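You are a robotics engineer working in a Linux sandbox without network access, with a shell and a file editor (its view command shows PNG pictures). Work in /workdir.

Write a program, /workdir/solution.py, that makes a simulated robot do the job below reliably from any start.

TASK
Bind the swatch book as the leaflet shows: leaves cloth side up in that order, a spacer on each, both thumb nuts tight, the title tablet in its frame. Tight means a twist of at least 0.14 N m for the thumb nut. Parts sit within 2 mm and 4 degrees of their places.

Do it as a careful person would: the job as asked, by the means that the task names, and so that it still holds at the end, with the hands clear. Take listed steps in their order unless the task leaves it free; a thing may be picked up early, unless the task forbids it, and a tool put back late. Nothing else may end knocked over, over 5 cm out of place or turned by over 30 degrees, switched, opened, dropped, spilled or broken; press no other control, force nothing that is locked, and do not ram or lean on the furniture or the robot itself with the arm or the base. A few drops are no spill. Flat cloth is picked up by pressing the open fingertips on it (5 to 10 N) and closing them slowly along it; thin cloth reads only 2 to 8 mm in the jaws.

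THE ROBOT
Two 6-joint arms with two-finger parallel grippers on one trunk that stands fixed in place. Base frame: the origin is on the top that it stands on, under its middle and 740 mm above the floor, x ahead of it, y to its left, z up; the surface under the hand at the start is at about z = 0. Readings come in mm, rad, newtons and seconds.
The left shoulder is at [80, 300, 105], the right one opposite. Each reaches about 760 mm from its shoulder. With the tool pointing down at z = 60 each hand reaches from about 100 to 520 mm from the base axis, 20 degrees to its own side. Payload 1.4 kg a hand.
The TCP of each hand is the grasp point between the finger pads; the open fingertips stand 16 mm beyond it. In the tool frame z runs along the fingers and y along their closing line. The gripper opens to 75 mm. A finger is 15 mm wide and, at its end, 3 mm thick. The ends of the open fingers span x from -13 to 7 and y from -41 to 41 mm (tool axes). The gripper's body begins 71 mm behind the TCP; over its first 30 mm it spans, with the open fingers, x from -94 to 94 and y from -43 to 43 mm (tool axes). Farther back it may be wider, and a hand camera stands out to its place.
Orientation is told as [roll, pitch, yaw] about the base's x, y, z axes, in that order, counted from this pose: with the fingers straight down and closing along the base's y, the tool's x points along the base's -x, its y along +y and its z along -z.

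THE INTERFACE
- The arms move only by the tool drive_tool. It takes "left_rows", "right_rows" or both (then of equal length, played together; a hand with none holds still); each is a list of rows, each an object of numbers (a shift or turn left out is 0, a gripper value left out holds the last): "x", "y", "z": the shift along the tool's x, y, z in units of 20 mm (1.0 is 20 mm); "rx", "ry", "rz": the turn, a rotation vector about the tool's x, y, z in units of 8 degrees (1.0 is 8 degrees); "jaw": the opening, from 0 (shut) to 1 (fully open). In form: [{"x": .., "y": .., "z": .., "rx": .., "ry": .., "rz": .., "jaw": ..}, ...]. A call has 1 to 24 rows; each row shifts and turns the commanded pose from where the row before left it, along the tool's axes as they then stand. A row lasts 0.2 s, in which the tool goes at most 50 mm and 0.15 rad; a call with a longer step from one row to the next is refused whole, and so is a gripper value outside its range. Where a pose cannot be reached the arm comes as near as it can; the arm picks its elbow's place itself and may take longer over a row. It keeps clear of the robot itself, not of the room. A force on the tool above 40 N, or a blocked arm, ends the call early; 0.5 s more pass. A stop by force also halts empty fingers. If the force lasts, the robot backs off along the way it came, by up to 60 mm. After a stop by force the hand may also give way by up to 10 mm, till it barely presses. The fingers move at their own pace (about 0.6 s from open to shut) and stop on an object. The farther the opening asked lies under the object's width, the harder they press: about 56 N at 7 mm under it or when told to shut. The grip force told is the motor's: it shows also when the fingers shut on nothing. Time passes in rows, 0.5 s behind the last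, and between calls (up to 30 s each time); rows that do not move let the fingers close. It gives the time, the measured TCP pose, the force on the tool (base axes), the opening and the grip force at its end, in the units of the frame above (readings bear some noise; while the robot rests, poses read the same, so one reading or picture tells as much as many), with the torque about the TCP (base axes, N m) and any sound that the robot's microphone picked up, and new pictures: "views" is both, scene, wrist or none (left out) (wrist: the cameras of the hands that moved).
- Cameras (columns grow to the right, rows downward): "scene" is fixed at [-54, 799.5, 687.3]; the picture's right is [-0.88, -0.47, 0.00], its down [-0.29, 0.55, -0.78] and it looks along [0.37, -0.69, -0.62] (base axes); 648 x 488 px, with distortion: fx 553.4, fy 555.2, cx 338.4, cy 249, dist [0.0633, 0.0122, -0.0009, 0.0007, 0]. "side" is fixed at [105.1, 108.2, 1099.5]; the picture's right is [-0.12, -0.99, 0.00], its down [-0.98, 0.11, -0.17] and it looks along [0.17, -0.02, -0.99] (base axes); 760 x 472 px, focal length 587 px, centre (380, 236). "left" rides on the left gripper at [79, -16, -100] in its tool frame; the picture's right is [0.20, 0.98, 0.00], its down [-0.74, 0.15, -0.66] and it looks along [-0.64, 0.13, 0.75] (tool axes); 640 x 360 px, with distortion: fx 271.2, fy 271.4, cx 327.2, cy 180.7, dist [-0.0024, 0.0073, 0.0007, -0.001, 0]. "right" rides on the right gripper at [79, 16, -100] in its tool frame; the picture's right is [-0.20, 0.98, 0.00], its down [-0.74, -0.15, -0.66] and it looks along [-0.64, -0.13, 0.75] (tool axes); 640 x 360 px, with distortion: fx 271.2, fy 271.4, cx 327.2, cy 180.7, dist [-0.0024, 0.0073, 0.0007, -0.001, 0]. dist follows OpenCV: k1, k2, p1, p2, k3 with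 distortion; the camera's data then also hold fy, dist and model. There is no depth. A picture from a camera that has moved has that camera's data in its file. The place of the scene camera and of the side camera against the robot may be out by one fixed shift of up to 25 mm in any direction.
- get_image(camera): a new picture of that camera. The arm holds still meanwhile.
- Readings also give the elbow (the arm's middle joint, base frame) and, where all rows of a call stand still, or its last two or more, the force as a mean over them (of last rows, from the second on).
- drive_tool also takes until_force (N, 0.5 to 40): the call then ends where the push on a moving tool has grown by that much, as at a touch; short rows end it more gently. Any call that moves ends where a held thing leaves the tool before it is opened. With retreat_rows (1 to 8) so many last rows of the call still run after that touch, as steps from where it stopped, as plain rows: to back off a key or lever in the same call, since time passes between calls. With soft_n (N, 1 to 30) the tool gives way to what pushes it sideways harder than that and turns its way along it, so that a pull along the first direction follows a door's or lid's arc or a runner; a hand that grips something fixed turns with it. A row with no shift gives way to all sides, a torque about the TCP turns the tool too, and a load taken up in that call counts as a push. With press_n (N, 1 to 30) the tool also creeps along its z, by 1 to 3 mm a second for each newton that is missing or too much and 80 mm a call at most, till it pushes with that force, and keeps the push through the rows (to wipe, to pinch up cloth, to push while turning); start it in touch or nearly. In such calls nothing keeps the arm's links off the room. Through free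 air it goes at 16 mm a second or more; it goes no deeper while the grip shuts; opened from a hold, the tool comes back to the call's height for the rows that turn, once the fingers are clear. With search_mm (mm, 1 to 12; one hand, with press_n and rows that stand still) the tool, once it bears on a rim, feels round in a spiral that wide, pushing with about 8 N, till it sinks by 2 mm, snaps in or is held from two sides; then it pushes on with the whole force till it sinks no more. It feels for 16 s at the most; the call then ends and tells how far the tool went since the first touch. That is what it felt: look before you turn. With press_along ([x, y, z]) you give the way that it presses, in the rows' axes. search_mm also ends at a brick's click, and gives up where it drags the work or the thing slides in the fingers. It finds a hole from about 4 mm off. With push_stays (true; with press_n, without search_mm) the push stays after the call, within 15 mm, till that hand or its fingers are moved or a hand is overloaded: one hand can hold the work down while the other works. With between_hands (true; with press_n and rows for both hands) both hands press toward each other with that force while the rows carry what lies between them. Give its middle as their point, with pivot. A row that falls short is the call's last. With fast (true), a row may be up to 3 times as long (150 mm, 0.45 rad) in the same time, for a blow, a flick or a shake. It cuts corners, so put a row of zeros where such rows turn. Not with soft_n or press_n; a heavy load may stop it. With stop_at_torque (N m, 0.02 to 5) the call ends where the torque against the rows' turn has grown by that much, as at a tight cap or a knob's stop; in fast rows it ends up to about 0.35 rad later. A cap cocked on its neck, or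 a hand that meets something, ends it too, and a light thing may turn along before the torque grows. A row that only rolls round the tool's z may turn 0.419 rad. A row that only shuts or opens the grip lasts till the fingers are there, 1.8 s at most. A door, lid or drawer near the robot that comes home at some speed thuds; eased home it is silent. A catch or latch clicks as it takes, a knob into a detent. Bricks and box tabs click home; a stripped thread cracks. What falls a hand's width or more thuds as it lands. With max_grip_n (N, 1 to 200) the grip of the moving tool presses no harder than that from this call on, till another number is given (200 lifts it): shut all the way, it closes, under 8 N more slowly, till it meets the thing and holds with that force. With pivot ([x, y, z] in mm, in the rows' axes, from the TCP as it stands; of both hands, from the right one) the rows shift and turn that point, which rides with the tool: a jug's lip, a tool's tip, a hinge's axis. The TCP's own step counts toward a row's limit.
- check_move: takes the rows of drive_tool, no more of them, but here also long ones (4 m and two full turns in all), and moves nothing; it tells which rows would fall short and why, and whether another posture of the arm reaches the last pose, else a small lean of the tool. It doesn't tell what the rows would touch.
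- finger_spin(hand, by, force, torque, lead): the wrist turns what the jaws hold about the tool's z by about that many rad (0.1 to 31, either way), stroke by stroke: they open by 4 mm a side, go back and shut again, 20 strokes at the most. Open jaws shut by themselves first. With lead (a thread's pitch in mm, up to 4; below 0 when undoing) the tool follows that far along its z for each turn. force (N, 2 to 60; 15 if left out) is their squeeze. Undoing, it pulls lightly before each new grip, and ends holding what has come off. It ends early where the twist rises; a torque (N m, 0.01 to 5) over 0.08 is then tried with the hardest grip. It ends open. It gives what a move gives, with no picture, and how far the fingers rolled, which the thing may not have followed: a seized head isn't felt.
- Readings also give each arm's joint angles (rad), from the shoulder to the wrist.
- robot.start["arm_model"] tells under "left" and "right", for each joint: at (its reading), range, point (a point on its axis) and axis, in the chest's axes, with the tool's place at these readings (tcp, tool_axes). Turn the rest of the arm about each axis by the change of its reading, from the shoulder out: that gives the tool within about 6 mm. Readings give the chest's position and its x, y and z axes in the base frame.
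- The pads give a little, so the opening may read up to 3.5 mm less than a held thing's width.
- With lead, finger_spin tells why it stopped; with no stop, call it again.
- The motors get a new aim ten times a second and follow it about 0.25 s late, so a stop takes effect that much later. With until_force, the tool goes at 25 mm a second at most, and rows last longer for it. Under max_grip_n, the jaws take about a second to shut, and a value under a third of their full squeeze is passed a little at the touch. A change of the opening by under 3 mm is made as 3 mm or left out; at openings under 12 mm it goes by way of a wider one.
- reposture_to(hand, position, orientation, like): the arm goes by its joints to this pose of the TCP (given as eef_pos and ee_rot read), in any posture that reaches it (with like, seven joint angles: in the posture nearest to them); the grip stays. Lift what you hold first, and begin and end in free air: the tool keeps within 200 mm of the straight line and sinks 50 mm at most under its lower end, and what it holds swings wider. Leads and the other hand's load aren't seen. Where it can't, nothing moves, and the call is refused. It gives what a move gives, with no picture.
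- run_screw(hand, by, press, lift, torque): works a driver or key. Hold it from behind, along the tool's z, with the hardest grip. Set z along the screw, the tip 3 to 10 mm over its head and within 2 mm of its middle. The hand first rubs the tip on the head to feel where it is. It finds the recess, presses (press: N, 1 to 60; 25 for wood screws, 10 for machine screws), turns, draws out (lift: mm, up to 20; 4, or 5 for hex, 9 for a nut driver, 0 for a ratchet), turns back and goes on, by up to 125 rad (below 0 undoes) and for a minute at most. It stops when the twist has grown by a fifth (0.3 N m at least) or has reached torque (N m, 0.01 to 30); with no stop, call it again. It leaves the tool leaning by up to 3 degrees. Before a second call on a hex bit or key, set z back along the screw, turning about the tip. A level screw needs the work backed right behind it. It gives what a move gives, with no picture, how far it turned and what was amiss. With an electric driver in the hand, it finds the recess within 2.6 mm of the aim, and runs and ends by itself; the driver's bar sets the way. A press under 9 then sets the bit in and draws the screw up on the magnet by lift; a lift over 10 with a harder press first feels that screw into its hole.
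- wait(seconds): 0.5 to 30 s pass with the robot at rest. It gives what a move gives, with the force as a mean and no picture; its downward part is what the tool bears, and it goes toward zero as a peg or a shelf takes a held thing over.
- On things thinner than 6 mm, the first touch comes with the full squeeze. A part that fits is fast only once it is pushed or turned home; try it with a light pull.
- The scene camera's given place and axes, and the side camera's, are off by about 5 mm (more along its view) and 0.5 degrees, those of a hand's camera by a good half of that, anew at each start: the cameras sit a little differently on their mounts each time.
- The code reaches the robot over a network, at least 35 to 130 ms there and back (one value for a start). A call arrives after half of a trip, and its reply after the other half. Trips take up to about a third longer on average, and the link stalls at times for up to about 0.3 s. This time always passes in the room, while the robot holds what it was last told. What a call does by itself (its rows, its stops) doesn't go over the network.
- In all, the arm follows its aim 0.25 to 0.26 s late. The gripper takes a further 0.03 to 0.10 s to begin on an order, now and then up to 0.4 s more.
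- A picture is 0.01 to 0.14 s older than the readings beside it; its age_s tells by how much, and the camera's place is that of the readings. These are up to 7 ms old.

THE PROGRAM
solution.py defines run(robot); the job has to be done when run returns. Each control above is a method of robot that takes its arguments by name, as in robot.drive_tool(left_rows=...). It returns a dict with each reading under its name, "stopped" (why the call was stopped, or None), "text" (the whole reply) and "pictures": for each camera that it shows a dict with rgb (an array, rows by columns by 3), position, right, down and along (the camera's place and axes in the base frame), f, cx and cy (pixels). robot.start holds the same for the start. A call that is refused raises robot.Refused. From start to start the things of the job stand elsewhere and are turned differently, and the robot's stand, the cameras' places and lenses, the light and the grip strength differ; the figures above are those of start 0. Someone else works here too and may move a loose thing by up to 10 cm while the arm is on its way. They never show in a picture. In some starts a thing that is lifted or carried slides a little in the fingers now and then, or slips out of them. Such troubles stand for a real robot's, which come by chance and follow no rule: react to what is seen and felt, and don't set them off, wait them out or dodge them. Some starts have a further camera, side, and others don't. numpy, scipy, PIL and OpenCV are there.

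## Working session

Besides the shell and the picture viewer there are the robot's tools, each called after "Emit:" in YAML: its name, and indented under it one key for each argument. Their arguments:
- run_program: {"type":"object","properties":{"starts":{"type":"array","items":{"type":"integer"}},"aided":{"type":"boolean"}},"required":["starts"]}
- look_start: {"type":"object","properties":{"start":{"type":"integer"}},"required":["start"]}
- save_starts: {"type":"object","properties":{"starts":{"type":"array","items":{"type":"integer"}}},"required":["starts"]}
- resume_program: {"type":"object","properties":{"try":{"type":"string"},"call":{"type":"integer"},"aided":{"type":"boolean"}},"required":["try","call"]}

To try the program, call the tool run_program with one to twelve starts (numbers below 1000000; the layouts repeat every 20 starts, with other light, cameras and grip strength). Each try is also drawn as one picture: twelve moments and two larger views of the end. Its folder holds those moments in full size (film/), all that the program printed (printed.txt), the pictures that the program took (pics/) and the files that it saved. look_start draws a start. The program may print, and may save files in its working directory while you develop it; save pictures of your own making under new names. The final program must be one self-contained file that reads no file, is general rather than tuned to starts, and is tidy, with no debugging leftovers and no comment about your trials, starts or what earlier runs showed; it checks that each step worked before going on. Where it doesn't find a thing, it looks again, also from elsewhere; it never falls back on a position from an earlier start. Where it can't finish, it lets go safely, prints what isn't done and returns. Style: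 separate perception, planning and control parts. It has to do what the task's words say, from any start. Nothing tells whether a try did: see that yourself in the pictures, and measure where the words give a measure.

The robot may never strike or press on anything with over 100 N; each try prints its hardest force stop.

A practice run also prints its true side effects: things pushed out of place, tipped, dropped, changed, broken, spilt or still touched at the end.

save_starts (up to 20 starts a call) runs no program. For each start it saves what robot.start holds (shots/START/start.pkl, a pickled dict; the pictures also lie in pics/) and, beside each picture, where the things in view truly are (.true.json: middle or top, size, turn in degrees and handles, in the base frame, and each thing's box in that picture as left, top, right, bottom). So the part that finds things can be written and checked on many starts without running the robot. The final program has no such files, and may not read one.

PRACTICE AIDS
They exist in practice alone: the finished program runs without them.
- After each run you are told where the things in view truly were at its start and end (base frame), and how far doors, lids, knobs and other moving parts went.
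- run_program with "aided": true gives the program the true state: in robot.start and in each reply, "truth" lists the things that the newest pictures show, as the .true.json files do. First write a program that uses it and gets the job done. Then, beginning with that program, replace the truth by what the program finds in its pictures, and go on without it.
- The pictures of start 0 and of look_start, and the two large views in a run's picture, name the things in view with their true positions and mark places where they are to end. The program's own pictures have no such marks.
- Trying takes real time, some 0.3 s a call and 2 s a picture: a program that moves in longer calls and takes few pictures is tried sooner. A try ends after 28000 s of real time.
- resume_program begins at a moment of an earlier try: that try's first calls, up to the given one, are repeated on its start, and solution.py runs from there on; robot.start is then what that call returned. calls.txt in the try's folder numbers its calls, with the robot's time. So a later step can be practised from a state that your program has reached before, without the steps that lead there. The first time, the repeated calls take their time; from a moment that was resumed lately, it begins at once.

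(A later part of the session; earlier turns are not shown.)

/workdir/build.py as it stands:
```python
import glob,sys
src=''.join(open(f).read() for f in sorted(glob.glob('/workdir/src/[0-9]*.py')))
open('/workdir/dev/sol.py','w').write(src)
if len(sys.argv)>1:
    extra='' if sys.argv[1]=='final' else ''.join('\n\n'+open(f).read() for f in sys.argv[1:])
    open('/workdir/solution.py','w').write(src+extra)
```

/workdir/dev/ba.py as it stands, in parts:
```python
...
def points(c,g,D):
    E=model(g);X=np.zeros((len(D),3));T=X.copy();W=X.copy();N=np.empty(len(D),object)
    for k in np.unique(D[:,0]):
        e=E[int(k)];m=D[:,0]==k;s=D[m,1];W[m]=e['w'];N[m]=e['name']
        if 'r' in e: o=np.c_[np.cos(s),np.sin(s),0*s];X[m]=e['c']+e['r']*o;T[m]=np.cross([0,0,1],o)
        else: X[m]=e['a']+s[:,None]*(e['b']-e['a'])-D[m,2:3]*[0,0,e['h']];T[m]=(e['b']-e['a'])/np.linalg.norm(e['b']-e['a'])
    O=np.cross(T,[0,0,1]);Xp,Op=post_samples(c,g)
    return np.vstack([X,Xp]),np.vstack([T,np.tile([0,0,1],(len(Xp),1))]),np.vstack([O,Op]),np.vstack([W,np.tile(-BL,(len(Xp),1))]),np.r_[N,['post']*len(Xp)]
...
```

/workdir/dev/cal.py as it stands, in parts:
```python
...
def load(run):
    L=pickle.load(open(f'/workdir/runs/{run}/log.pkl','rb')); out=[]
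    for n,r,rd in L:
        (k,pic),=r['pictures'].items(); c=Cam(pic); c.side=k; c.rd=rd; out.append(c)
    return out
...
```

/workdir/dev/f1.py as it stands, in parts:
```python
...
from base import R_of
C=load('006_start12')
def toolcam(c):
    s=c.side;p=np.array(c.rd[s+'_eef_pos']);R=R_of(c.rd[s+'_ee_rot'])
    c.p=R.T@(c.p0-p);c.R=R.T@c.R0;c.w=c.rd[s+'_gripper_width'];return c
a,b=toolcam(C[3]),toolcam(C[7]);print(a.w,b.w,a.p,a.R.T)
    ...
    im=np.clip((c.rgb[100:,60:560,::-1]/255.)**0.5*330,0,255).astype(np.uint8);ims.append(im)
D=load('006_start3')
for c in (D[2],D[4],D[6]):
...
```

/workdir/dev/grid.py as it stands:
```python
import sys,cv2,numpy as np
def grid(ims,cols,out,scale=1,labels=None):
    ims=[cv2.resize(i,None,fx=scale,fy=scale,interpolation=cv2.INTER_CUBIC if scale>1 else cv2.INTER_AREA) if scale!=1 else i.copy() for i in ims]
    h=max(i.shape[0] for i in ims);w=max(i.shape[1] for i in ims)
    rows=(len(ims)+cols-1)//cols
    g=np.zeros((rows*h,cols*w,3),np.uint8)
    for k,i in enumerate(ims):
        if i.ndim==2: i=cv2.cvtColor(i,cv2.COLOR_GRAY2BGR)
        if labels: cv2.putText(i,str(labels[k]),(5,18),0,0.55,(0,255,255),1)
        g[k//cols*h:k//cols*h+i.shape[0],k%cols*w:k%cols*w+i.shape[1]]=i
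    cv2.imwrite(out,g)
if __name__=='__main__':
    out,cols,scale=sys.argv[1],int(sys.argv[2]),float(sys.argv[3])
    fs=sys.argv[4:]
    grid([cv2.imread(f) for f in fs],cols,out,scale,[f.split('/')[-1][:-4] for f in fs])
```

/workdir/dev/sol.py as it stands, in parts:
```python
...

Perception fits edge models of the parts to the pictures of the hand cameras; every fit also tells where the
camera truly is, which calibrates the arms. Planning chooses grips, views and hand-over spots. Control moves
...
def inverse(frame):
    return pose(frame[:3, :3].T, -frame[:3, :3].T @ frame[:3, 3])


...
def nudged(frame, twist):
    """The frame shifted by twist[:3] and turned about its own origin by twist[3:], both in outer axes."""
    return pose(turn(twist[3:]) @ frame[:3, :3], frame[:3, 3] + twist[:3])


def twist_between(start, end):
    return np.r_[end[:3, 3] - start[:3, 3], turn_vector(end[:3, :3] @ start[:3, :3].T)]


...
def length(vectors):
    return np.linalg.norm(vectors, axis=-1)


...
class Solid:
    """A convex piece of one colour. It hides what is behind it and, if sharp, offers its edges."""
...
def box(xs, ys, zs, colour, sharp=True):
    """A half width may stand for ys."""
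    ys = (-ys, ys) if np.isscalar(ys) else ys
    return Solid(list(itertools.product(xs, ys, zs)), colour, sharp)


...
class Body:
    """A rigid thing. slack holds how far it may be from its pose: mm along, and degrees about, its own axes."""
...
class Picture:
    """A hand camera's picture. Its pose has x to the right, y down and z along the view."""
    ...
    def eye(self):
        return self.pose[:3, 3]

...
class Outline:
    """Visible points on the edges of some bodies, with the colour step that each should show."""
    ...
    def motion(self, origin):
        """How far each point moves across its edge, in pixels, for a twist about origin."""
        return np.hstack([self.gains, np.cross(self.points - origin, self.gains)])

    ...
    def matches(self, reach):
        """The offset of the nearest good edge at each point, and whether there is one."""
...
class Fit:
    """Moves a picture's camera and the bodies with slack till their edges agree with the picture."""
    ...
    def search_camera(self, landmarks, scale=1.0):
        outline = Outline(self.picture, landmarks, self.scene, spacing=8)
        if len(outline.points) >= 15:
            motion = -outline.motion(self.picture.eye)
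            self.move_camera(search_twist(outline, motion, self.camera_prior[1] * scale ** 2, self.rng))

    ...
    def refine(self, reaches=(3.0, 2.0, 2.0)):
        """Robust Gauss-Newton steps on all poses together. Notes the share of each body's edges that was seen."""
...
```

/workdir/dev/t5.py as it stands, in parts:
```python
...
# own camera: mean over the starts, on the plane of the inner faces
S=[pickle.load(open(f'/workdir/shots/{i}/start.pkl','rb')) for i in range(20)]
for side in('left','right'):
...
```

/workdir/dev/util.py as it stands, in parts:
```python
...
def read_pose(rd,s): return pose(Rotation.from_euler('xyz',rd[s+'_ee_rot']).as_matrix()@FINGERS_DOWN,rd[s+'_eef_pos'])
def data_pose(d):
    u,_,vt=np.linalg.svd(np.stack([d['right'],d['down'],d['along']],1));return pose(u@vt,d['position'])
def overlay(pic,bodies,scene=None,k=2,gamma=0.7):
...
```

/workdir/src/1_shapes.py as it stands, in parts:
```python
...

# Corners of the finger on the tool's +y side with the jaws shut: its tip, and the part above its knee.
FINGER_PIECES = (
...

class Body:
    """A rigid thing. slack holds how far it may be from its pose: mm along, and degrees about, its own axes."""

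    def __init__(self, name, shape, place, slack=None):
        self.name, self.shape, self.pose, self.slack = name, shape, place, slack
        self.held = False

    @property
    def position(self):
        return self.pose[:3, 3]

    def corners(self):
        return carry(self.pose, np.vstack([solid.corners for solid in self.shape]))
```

View /workdir/v/a.png

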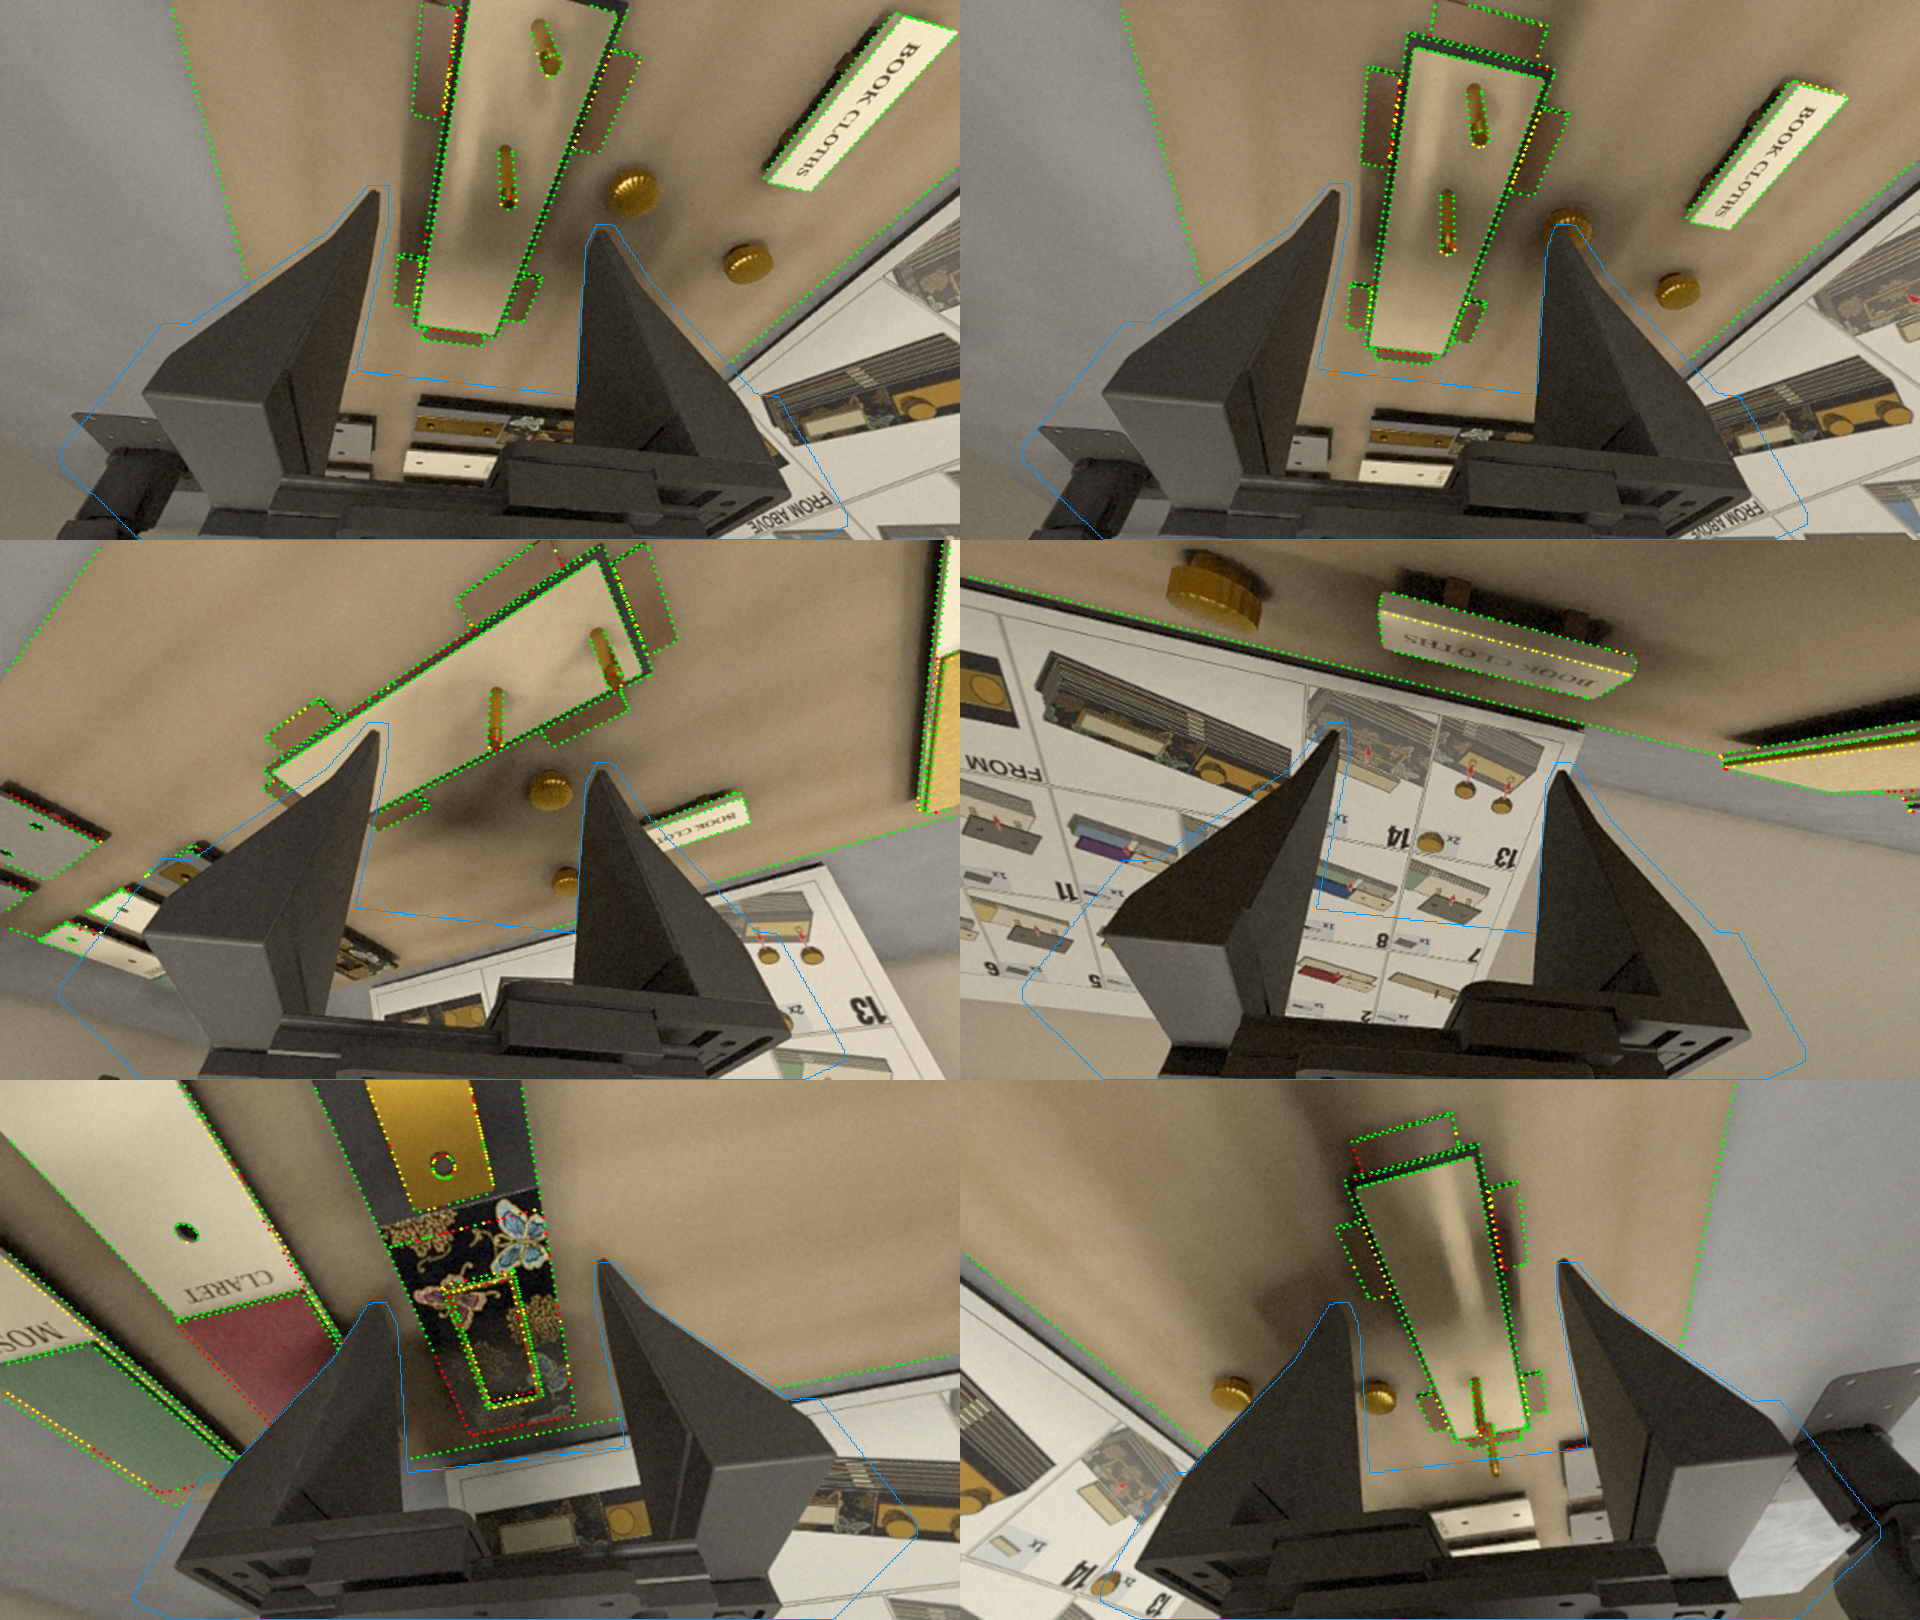

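```bash
cd /workdir/dev && cat > u2.py <<'E'
from util import *
from scipy.optimize import least_squares
V=[]  # (group, picture, opening, nominal mount)
for i in range(20):
    s=pickle.load(open(f'/workdir/shots/{i}/start.pkl','rb'))
    for k in('left','right'):
        d=s['pictures'][k];V.append([(i,k),Picture(d,inverse(read_pose(s,k))@data_pose(d)),s[k+'_gripper_width']])
for run,st,idx in (('006_start12',12,range(3,9)),('006_start3',3,range(2,8))):
    L=pickle.load(open(f'/workdir/runs/{run}/log.pkl','rb'))
    for j in idx:
        n,r,rd=L[j];(k,d),=r['pictures'].items();V.append([(st,k),Picture(d,inverse(read_pose(rd,k))@data_pose(d)),rd[k+'_gripper_width']])
P=dict(xf=7,y0=0,t=2.3,xb=-3,ky=7.5,kz=-11,uy=24.5,ux=7,s1=-26,s2=-57,i1=1,i2=2.5,kx=7,z=16)
def verts(p):
    return np.array([(p['xf'],p['y0'],p['z']),(p['xf'],p['y0']+p['t'],p['z']),(p['xb'],p['y0'],p['z']),(p['xb'],p['y0']+p['t'],p['z']),
      (p['kx'],p['i1'],p['kz']),(p['kx'],p['ky'],p['kz']),(p['s1'],p['i1'],p['kz']),(p['s1'],p['i1']+2.3,p['kz']),
      (p['ux'],p['i2'],-46),(p['ux'],p['uy'],-46),(p['s2'],p['i2'],-46),(p['s2'],p['i2']+2.3,-46)])
SEG=np.array([(0,1),(0,2),(1,5),(5,9),(2,6),(6,10),(0,4),(4,8)])
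def hand(p,w):
    sh=[]
    for sd in(1,-1):
        v=(verts(p)+[0,w/2,0])*[1,sd,1]
        a,b=Solid(v[:8],'finger'),Solid(v[4:],'finger',False);a.segments=v[SEG];sh+=[a,b]
    sh.append(box((-50,12),42,(-90,-58),'finger',False))
    return Body('hand',sh,np.eye(4))
groups=sorted({v[0] for v in V});nom={g:[v[1].pose for v in V if v[0]==g][0] for g in groups};cur=dict(nom)
cov=np.diag(np.r_[3,3,3,.008,.008,.008]**2)
import sol
_cr=sol.cast_rays
def cr(b,e,t):
    w,c,u=_cr(b,e,t);return w,c,u&False
sol.cast_rays=cr
for g in groups:
    v=[v for v in V if v[0]==g][0];v[1].covered[285:]=1;h=hand(P,v[2]);f=Fit(v[1],cov,[h]);f.search_camera([h]);f.refine();cur[g]=v[1].pose
keys=list(P)
for reach in (5,4,3,2.5,2,2):
    n=len(keys);H=np.zeros((n+6*len(groups),)*2);b=np.zeros(len(H));res=[]
    H[:n,:n]=np.eye(n)/9
    for gi,g in enumerate(groups):
        sl=slice(n+6*gi,n+6*gi+6);H[sl,sl]+=np.linalg.inv(cov);b[sl]+=np.linalg.inv(cov)@twist_between(cur[g],nom[g])
    for g,pic,w in V:
        pic.pose=cur[g];pic.covered[275:]=1;h=hand(P,w);o=Outline(pic,[h],[h],spacing=3);off,f=o.matches(reach)
        sd=np.sign(o.points[:,1]);loc=o.points*np.c_[sd*0+1,sd,sd*0+1]-[0,w/2,0];S=verts(P)[SEG];d=S[:,1]-S[:,0]
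        fr=np.clip(np.einsum('nsi,si->ns',loc[:,None]-S[:,0],d)/(d*d).sum(1),0,1);dist=length(S[:,0]+fr[...,None]*d-loc[:,None]);si=dist.argmin(1);fr=fr[np.arange(len(si)),si]
        J=np.zeros((len(off),len(H)))
        for k,key in enumerate(keys):
            dS=(verts({**P,key:P[key]+1})-verts(P))[SEG];dX=(dS[si,0]*(1-fr[:,None])+dS[si,1]*fr[:,None])*np.c_[sd*0+1,sd,sd*0+1];J[:,k]=(dX*o.gains).sum(1)
        gi=groups.index(g);J[:,n+6*gi:n+6*gi+6]=-o.motion(pic.eye)
        wt=f/(1+(off/(reach/3))**2)/0.6**2;H+=J.T@(J*wt[:,None]);b+=J.T@(wt*off);res.append(np.c_[si,fr,off,sd*(1 if g[1]=='left' else -1)][f])
    x=np.linalg.solve(H,b)
    for k,key in enumerate(keys): P[key]+=x[k]
    for gi,g in enumerate(groups): cur[g]=nudged(cur[g],x[n+6*gi:n+6*gi+6])
    res=np.vstack(res);print(reach,np.median(abs(res[:,2])),{k:round(float(v),2) for k,v in P.items()})
print('sd',np.sqrt(np.diag(np.linalg.inv(H)))[:n+6])
for s in range(len(SEG)):
  for sd in(1,-1):
    r=res[(res[:,0]==s)&(res[:,3]==sd)];print(SEG[s],sd,len(r),[round(float(np.median(r[(r[:,1]>=a)&(r[:,1]<a+.2),2])),2) if ((r[:,1]>=a)&(r[:,1]<a+.2)).sum()>5 else None for a in np.arange(0,1,.2)])
E=np.array([twist_between(nom[g],cur[g])*[1,1,1,57.3,57.3,57.3] for g in groups]);print(E[:8],E[::2].mean(0),E[1::2].mean(0),E.std(0))
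ims=[]
for j in (0,1,8,43,45,49):
    g,pic,w=V[j];pic.pose=cur[g];ims.append(overlay(pic,[hand(P,w)],k=3)[300:900,450:1500])
grid(ims,2,'/workdir/v/a.png',0.9)
E
python u2.py
```

```text
5 0.5378644730287063 {'xf': 7.13, 'y0': -0.15, 't': 2.74, 'xb': -4.24, 'ky': 7.3, 'kz': -11.71, 'uy': 21.87, 'ux': 7.15, 's1': -28.41, 's2': -57.95, 'i1': 0.69, 'i2': 2.89, 'kx': 7.37, 'z': 15.3}
4 0.11683245660947904 {'xf': 6.95, 'y0': -0.15, 't': 2.78, 'xb': -4.9, 'ky': 7.23, 'kz': -11.62, 'uy': 21.27, 'ux': 7.5, 's1': -28.23, 's2': -58.33, 'i1': 0.67, 'i2': 3.05, 'kx': 7.19, 'z': 15.17}
3 0.09578789492551103 {'xf': 6.93, 'y0': -0.13, 't': 2.76, 'xb': -5.05, 'ky': 7.26, 'kz': -11.53, 'uy': 21.27, 'ux': 7.49, 's1': -28.2, 's2': -58.62, 'i1': 0.68, 'i2': 3.12, 'kx': 7.13, 'z': 15.21}
2.5 0.0916140456982204 {'xf': 6.94, 'y0': -0.13, 't': 2.76, 'xb': -5.08, 'ky': 7.3, 'kz': -11.43, 'uy': 21.44, 'ux': 7.34, 's1': -28.15, 's2': -58.86, 'i1': 0.7, 'i2': 3.15, 'kx': 7.05, 'z': 15.18}
2 0.08508686768146617 {'xf': 6.94, 'y0': -0.09, 't': 2.76, 'xb': -5.12, 'ky': 7.43, 'kz': -11.23, 'uy': 21.8, 'ux': 7.05, 's1': -28.09, 's2': -59.34, 'i1': 0.73, 'i2': 3.27, 'kx': 6.9, 'z': 15.22}
2 0.07893971474513573 {'xf': 6.89, 'y0': -0.08, 't': 2.78, 'xb': -5.16, 'ky': 7.45, 'kz': -11.14, 'uy': 21.84, 'ux': 7.0, 's1': -28.09, 's2': -59.44, 'i1': 0.73, 'i2': 3.29, 'kx': 6.84, 'z': 15.27}
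sd [0.47 0.04 0.04 0.47 0.05 0.48 0.22 0.45 0.48 0.72 0.03 0.09 0.46 0.48 0.49 0.53 0.5  0.   0.   0.  ]
[0 1] 1 49 [None, None, 0.03, None, None]
[0 1] -1 50 [None, None, 0.15, None, None]
[0 2] 1 203 [0.02, -0.02, 0.0, -0.04, 0.01]
[0 2] -1 257 [0.13, 0.09, 0.06, -0.0, -0.12]
[1 5] 1 646 [0.12, 0.05, 0.05, 0.05, 0.02]
[1 5] -1 583 [0.05, 0.05, 0.05, 0.05, 0.02]
[5 9] 1 1489 [-0.02, -0.01, -0.02, -0.0, 0.0]
[5 9] -1 1445 [-0.01, 0.0, -0.0, -0.0, -0.0]
[2 6] 1 963 [-0.32, -0.05, 0.1, -0.0, -0.02]
[2 6] -1 1022 [-0.0, -0.04, -0.07, -0.05, -0.06]
[ 6 10] 1 568 [-0.0, 0.01, -0.02, None, None]
[ 6 10] -1 620 [-0.03, 0.01, 0.07, None, None]
[0 4] 1 1 [None, None, None, None, None]
[0 4] -1 59 [-0.14, 0.09, 0.36, 0.14, 0.04]
[4 8] 1 0 [None, None, None, None, None]
[4 8] -1 27 [-0.08, None, None, None, None]
[[ 1.22  0.77 -1.2  -0.12 -0.24  0.01]
 [-2.78  1.71 -2.13  0.03 -0.32  0.34]
 [-4.27 -1.44 -1.57  0.07  0.06 -0.06]
 [-5.11  1.26  3.23 -0.14  0.18 -0.36]
 [ 1.03  0.92 -1.87 -0.16 -0.35  0.04]
 [-1.11 -2.6   2.5  -0.03 -0.04 -0.03]
 [ 3.69  2.14 -4.87  0.17  0.33  0.04]
 [-0.39  1.09  3.04 -0.08 -0.29 -0.12]] [ 0.19  0.66 -0.4  -0.04 -0.02  0.04] [-0.18  0.84  0.38  0.01 -0.08  0.05] [2.69 1.88 3.05 0.21 0.19 0.15]
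```

View /workdir/v/a.png

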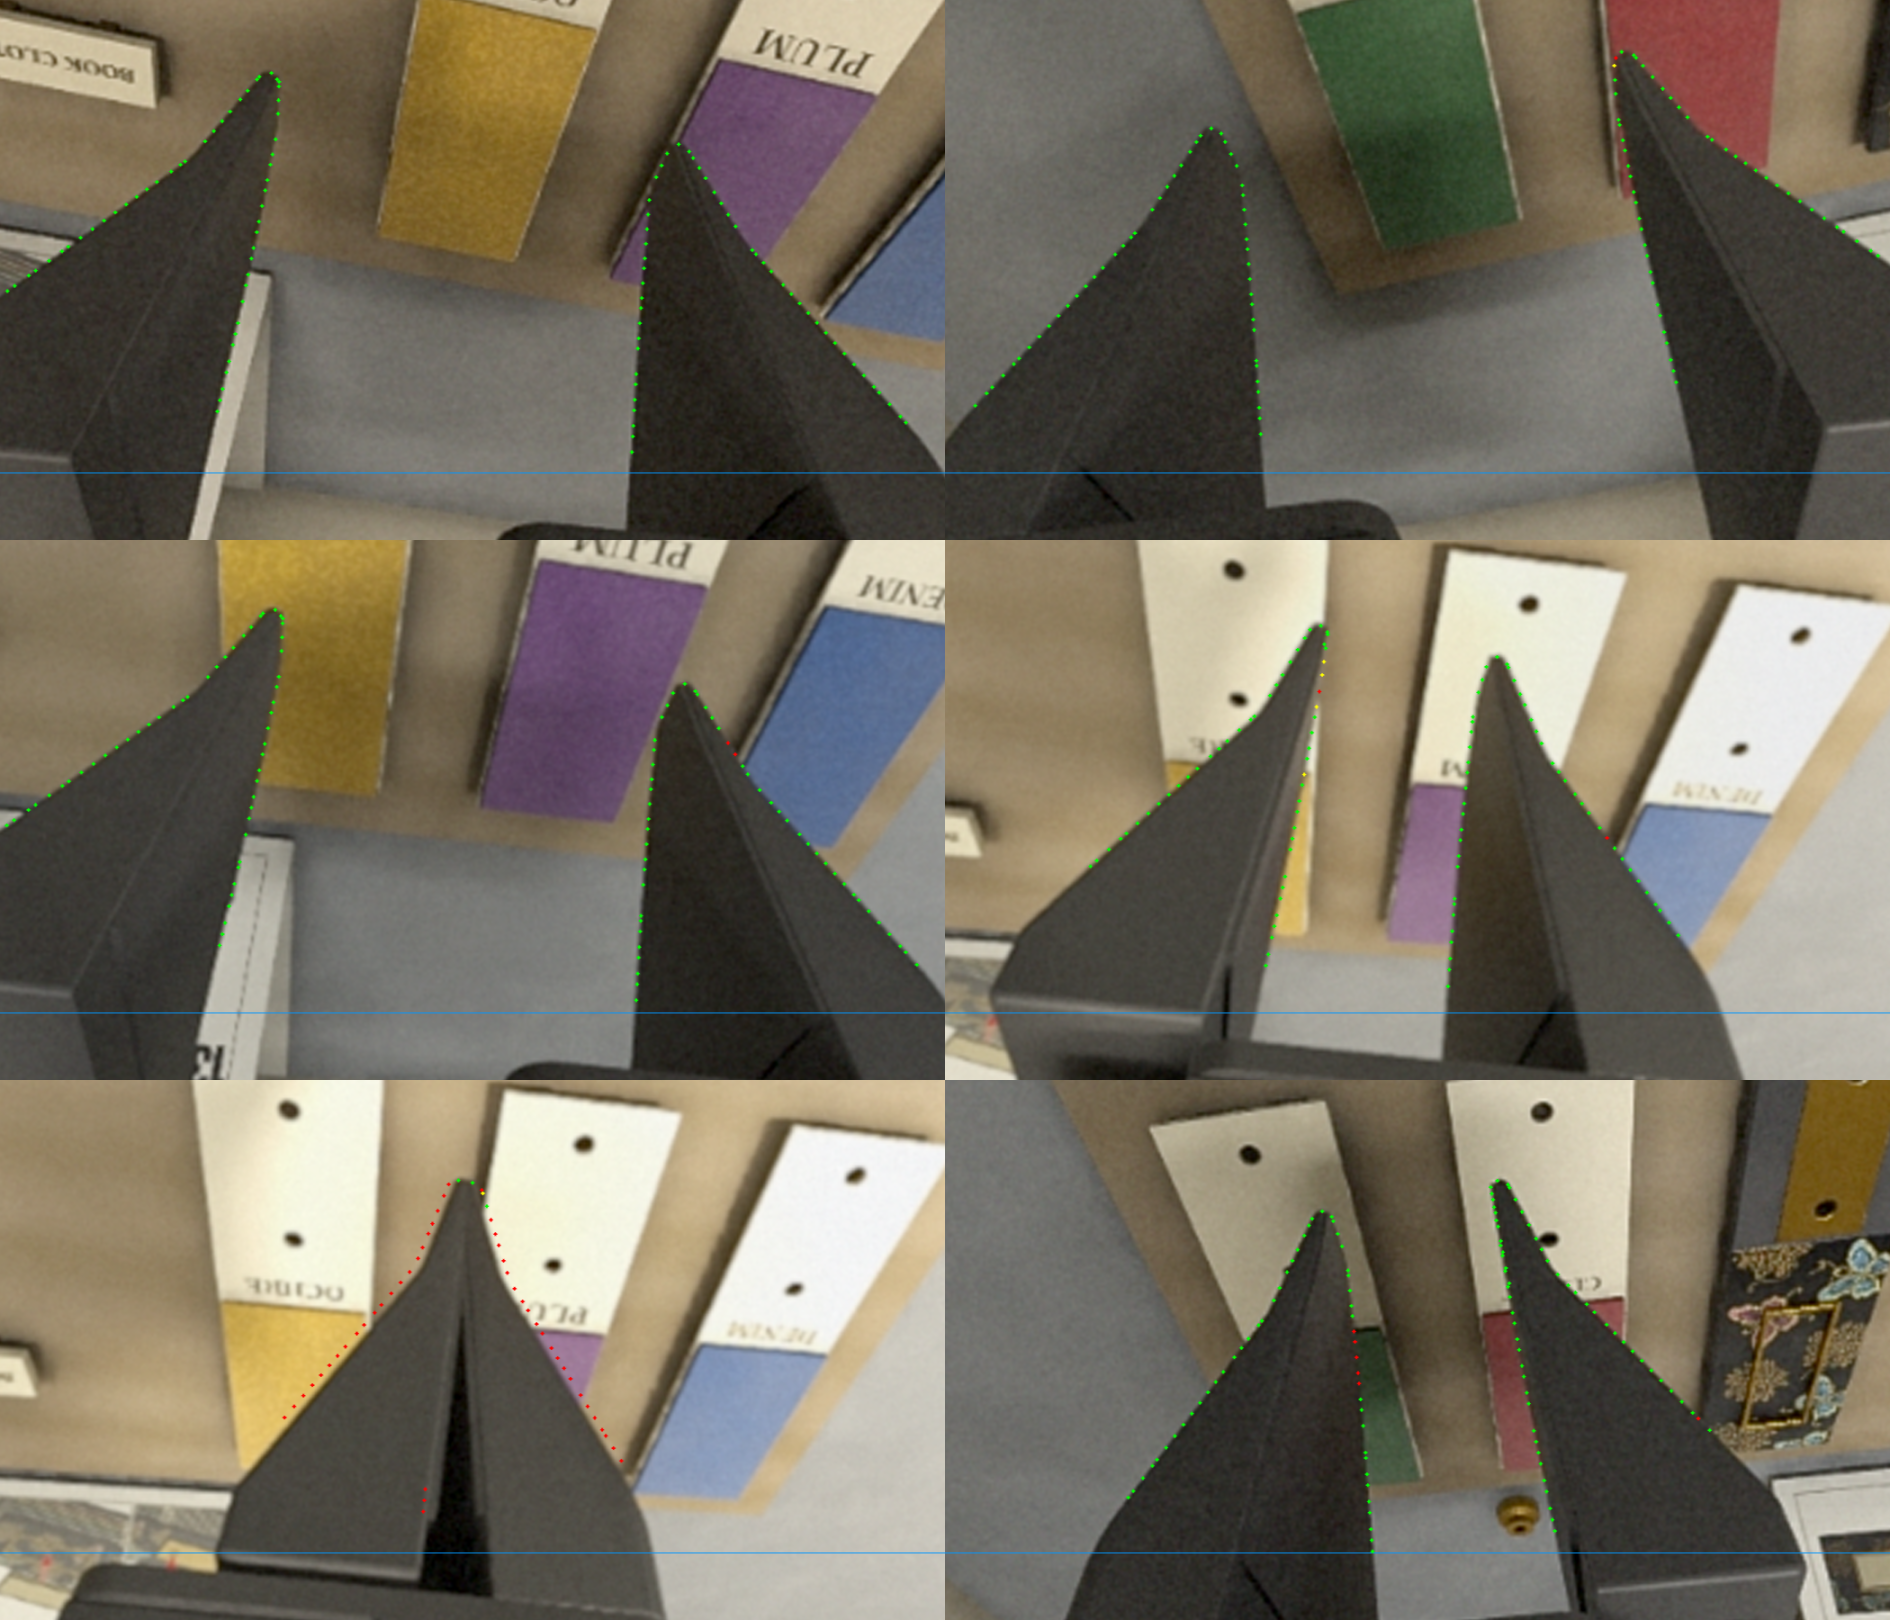

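```bash
cd /workdir/dev && python - <<'E'
import re
s=open('/workdir/src/1_shapes.py').read()
a=s.index('# Corners of the finger');b=s.index('class Body')
s=s[:a]+'''# Sections of the finger on the tool's +y side with the jaws shut, from its tip up: z, then the x of its back
# and the y of its pad and of its outside. Its front, which faces the camera, lies at x = 6.9.
FINGER_SECTIONS = ((16.0, -5.2, -0.1, 2.7), (-10.4, -28.1, 0.7, 7.45), (-45.3, -59.4, 3.3, 21.85))


def hand_shape(opening):
    shape = [box((-20, 12), 42, (-90, -63), "finger", sharp=False)]
    for side in (1, -1):
        sections = [(np.array([(6.9, pad, z), (6.9, outside, z), (back, pad, z), (back, pad + 2.8, z)])
                     + (0, opening / 2, 0)) * (1, side, 1) for z, back, pad, outside in FINGER_SECTIONS]
        shape += [Solid(np.vstack(sections[k:k + 2]), "finger") for k in (0, 1)]
        shape.append(box((-60, 7), side * (opening / 2 + np.array([3, 24])), (-72, -45.3), "finger", sharp=False))
    return shape


'''+s[b:]
open('/workdir/src/1_shapes.py','w').write(s)
E
cd .. && python build.py && cd dev && python - <<'E'
from util import *
C,G=pickle.load(open('/workdir/dev/C1.pkl','rb'))
ims=[]
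for i in (37,38,39,40,41,42):
    c=C[i];print(i,c.p.round())
    im=c.top(305,520,-165,-85,18,k=5);ims.append(np.clip((im[...,::-1]/255.)**.6*300,0,255).astype(np.uint8))
grid(ims[:5],5,'/workdir/v/a.png')
ims=[np.clip((C[i].rgb[y:y+150,x:x+240,::-1]/255.)**.7*280,0,255).astype(np.uint8) for i,x,y in ((35,180,60),(29,400,80),(24,400,20),(38,0,100))]
grid(ims,2,'/workdir/v/b.png',3.5)
E
```

```text
37 [ 294. -111.  166.]
38 [ 341. -109.  153.]
39 [ 384. -112.  136.]
40 [ 251. -114.   65.]
41 [ 370. -197.  121.]
42 [ 363. -232.   60.]
```

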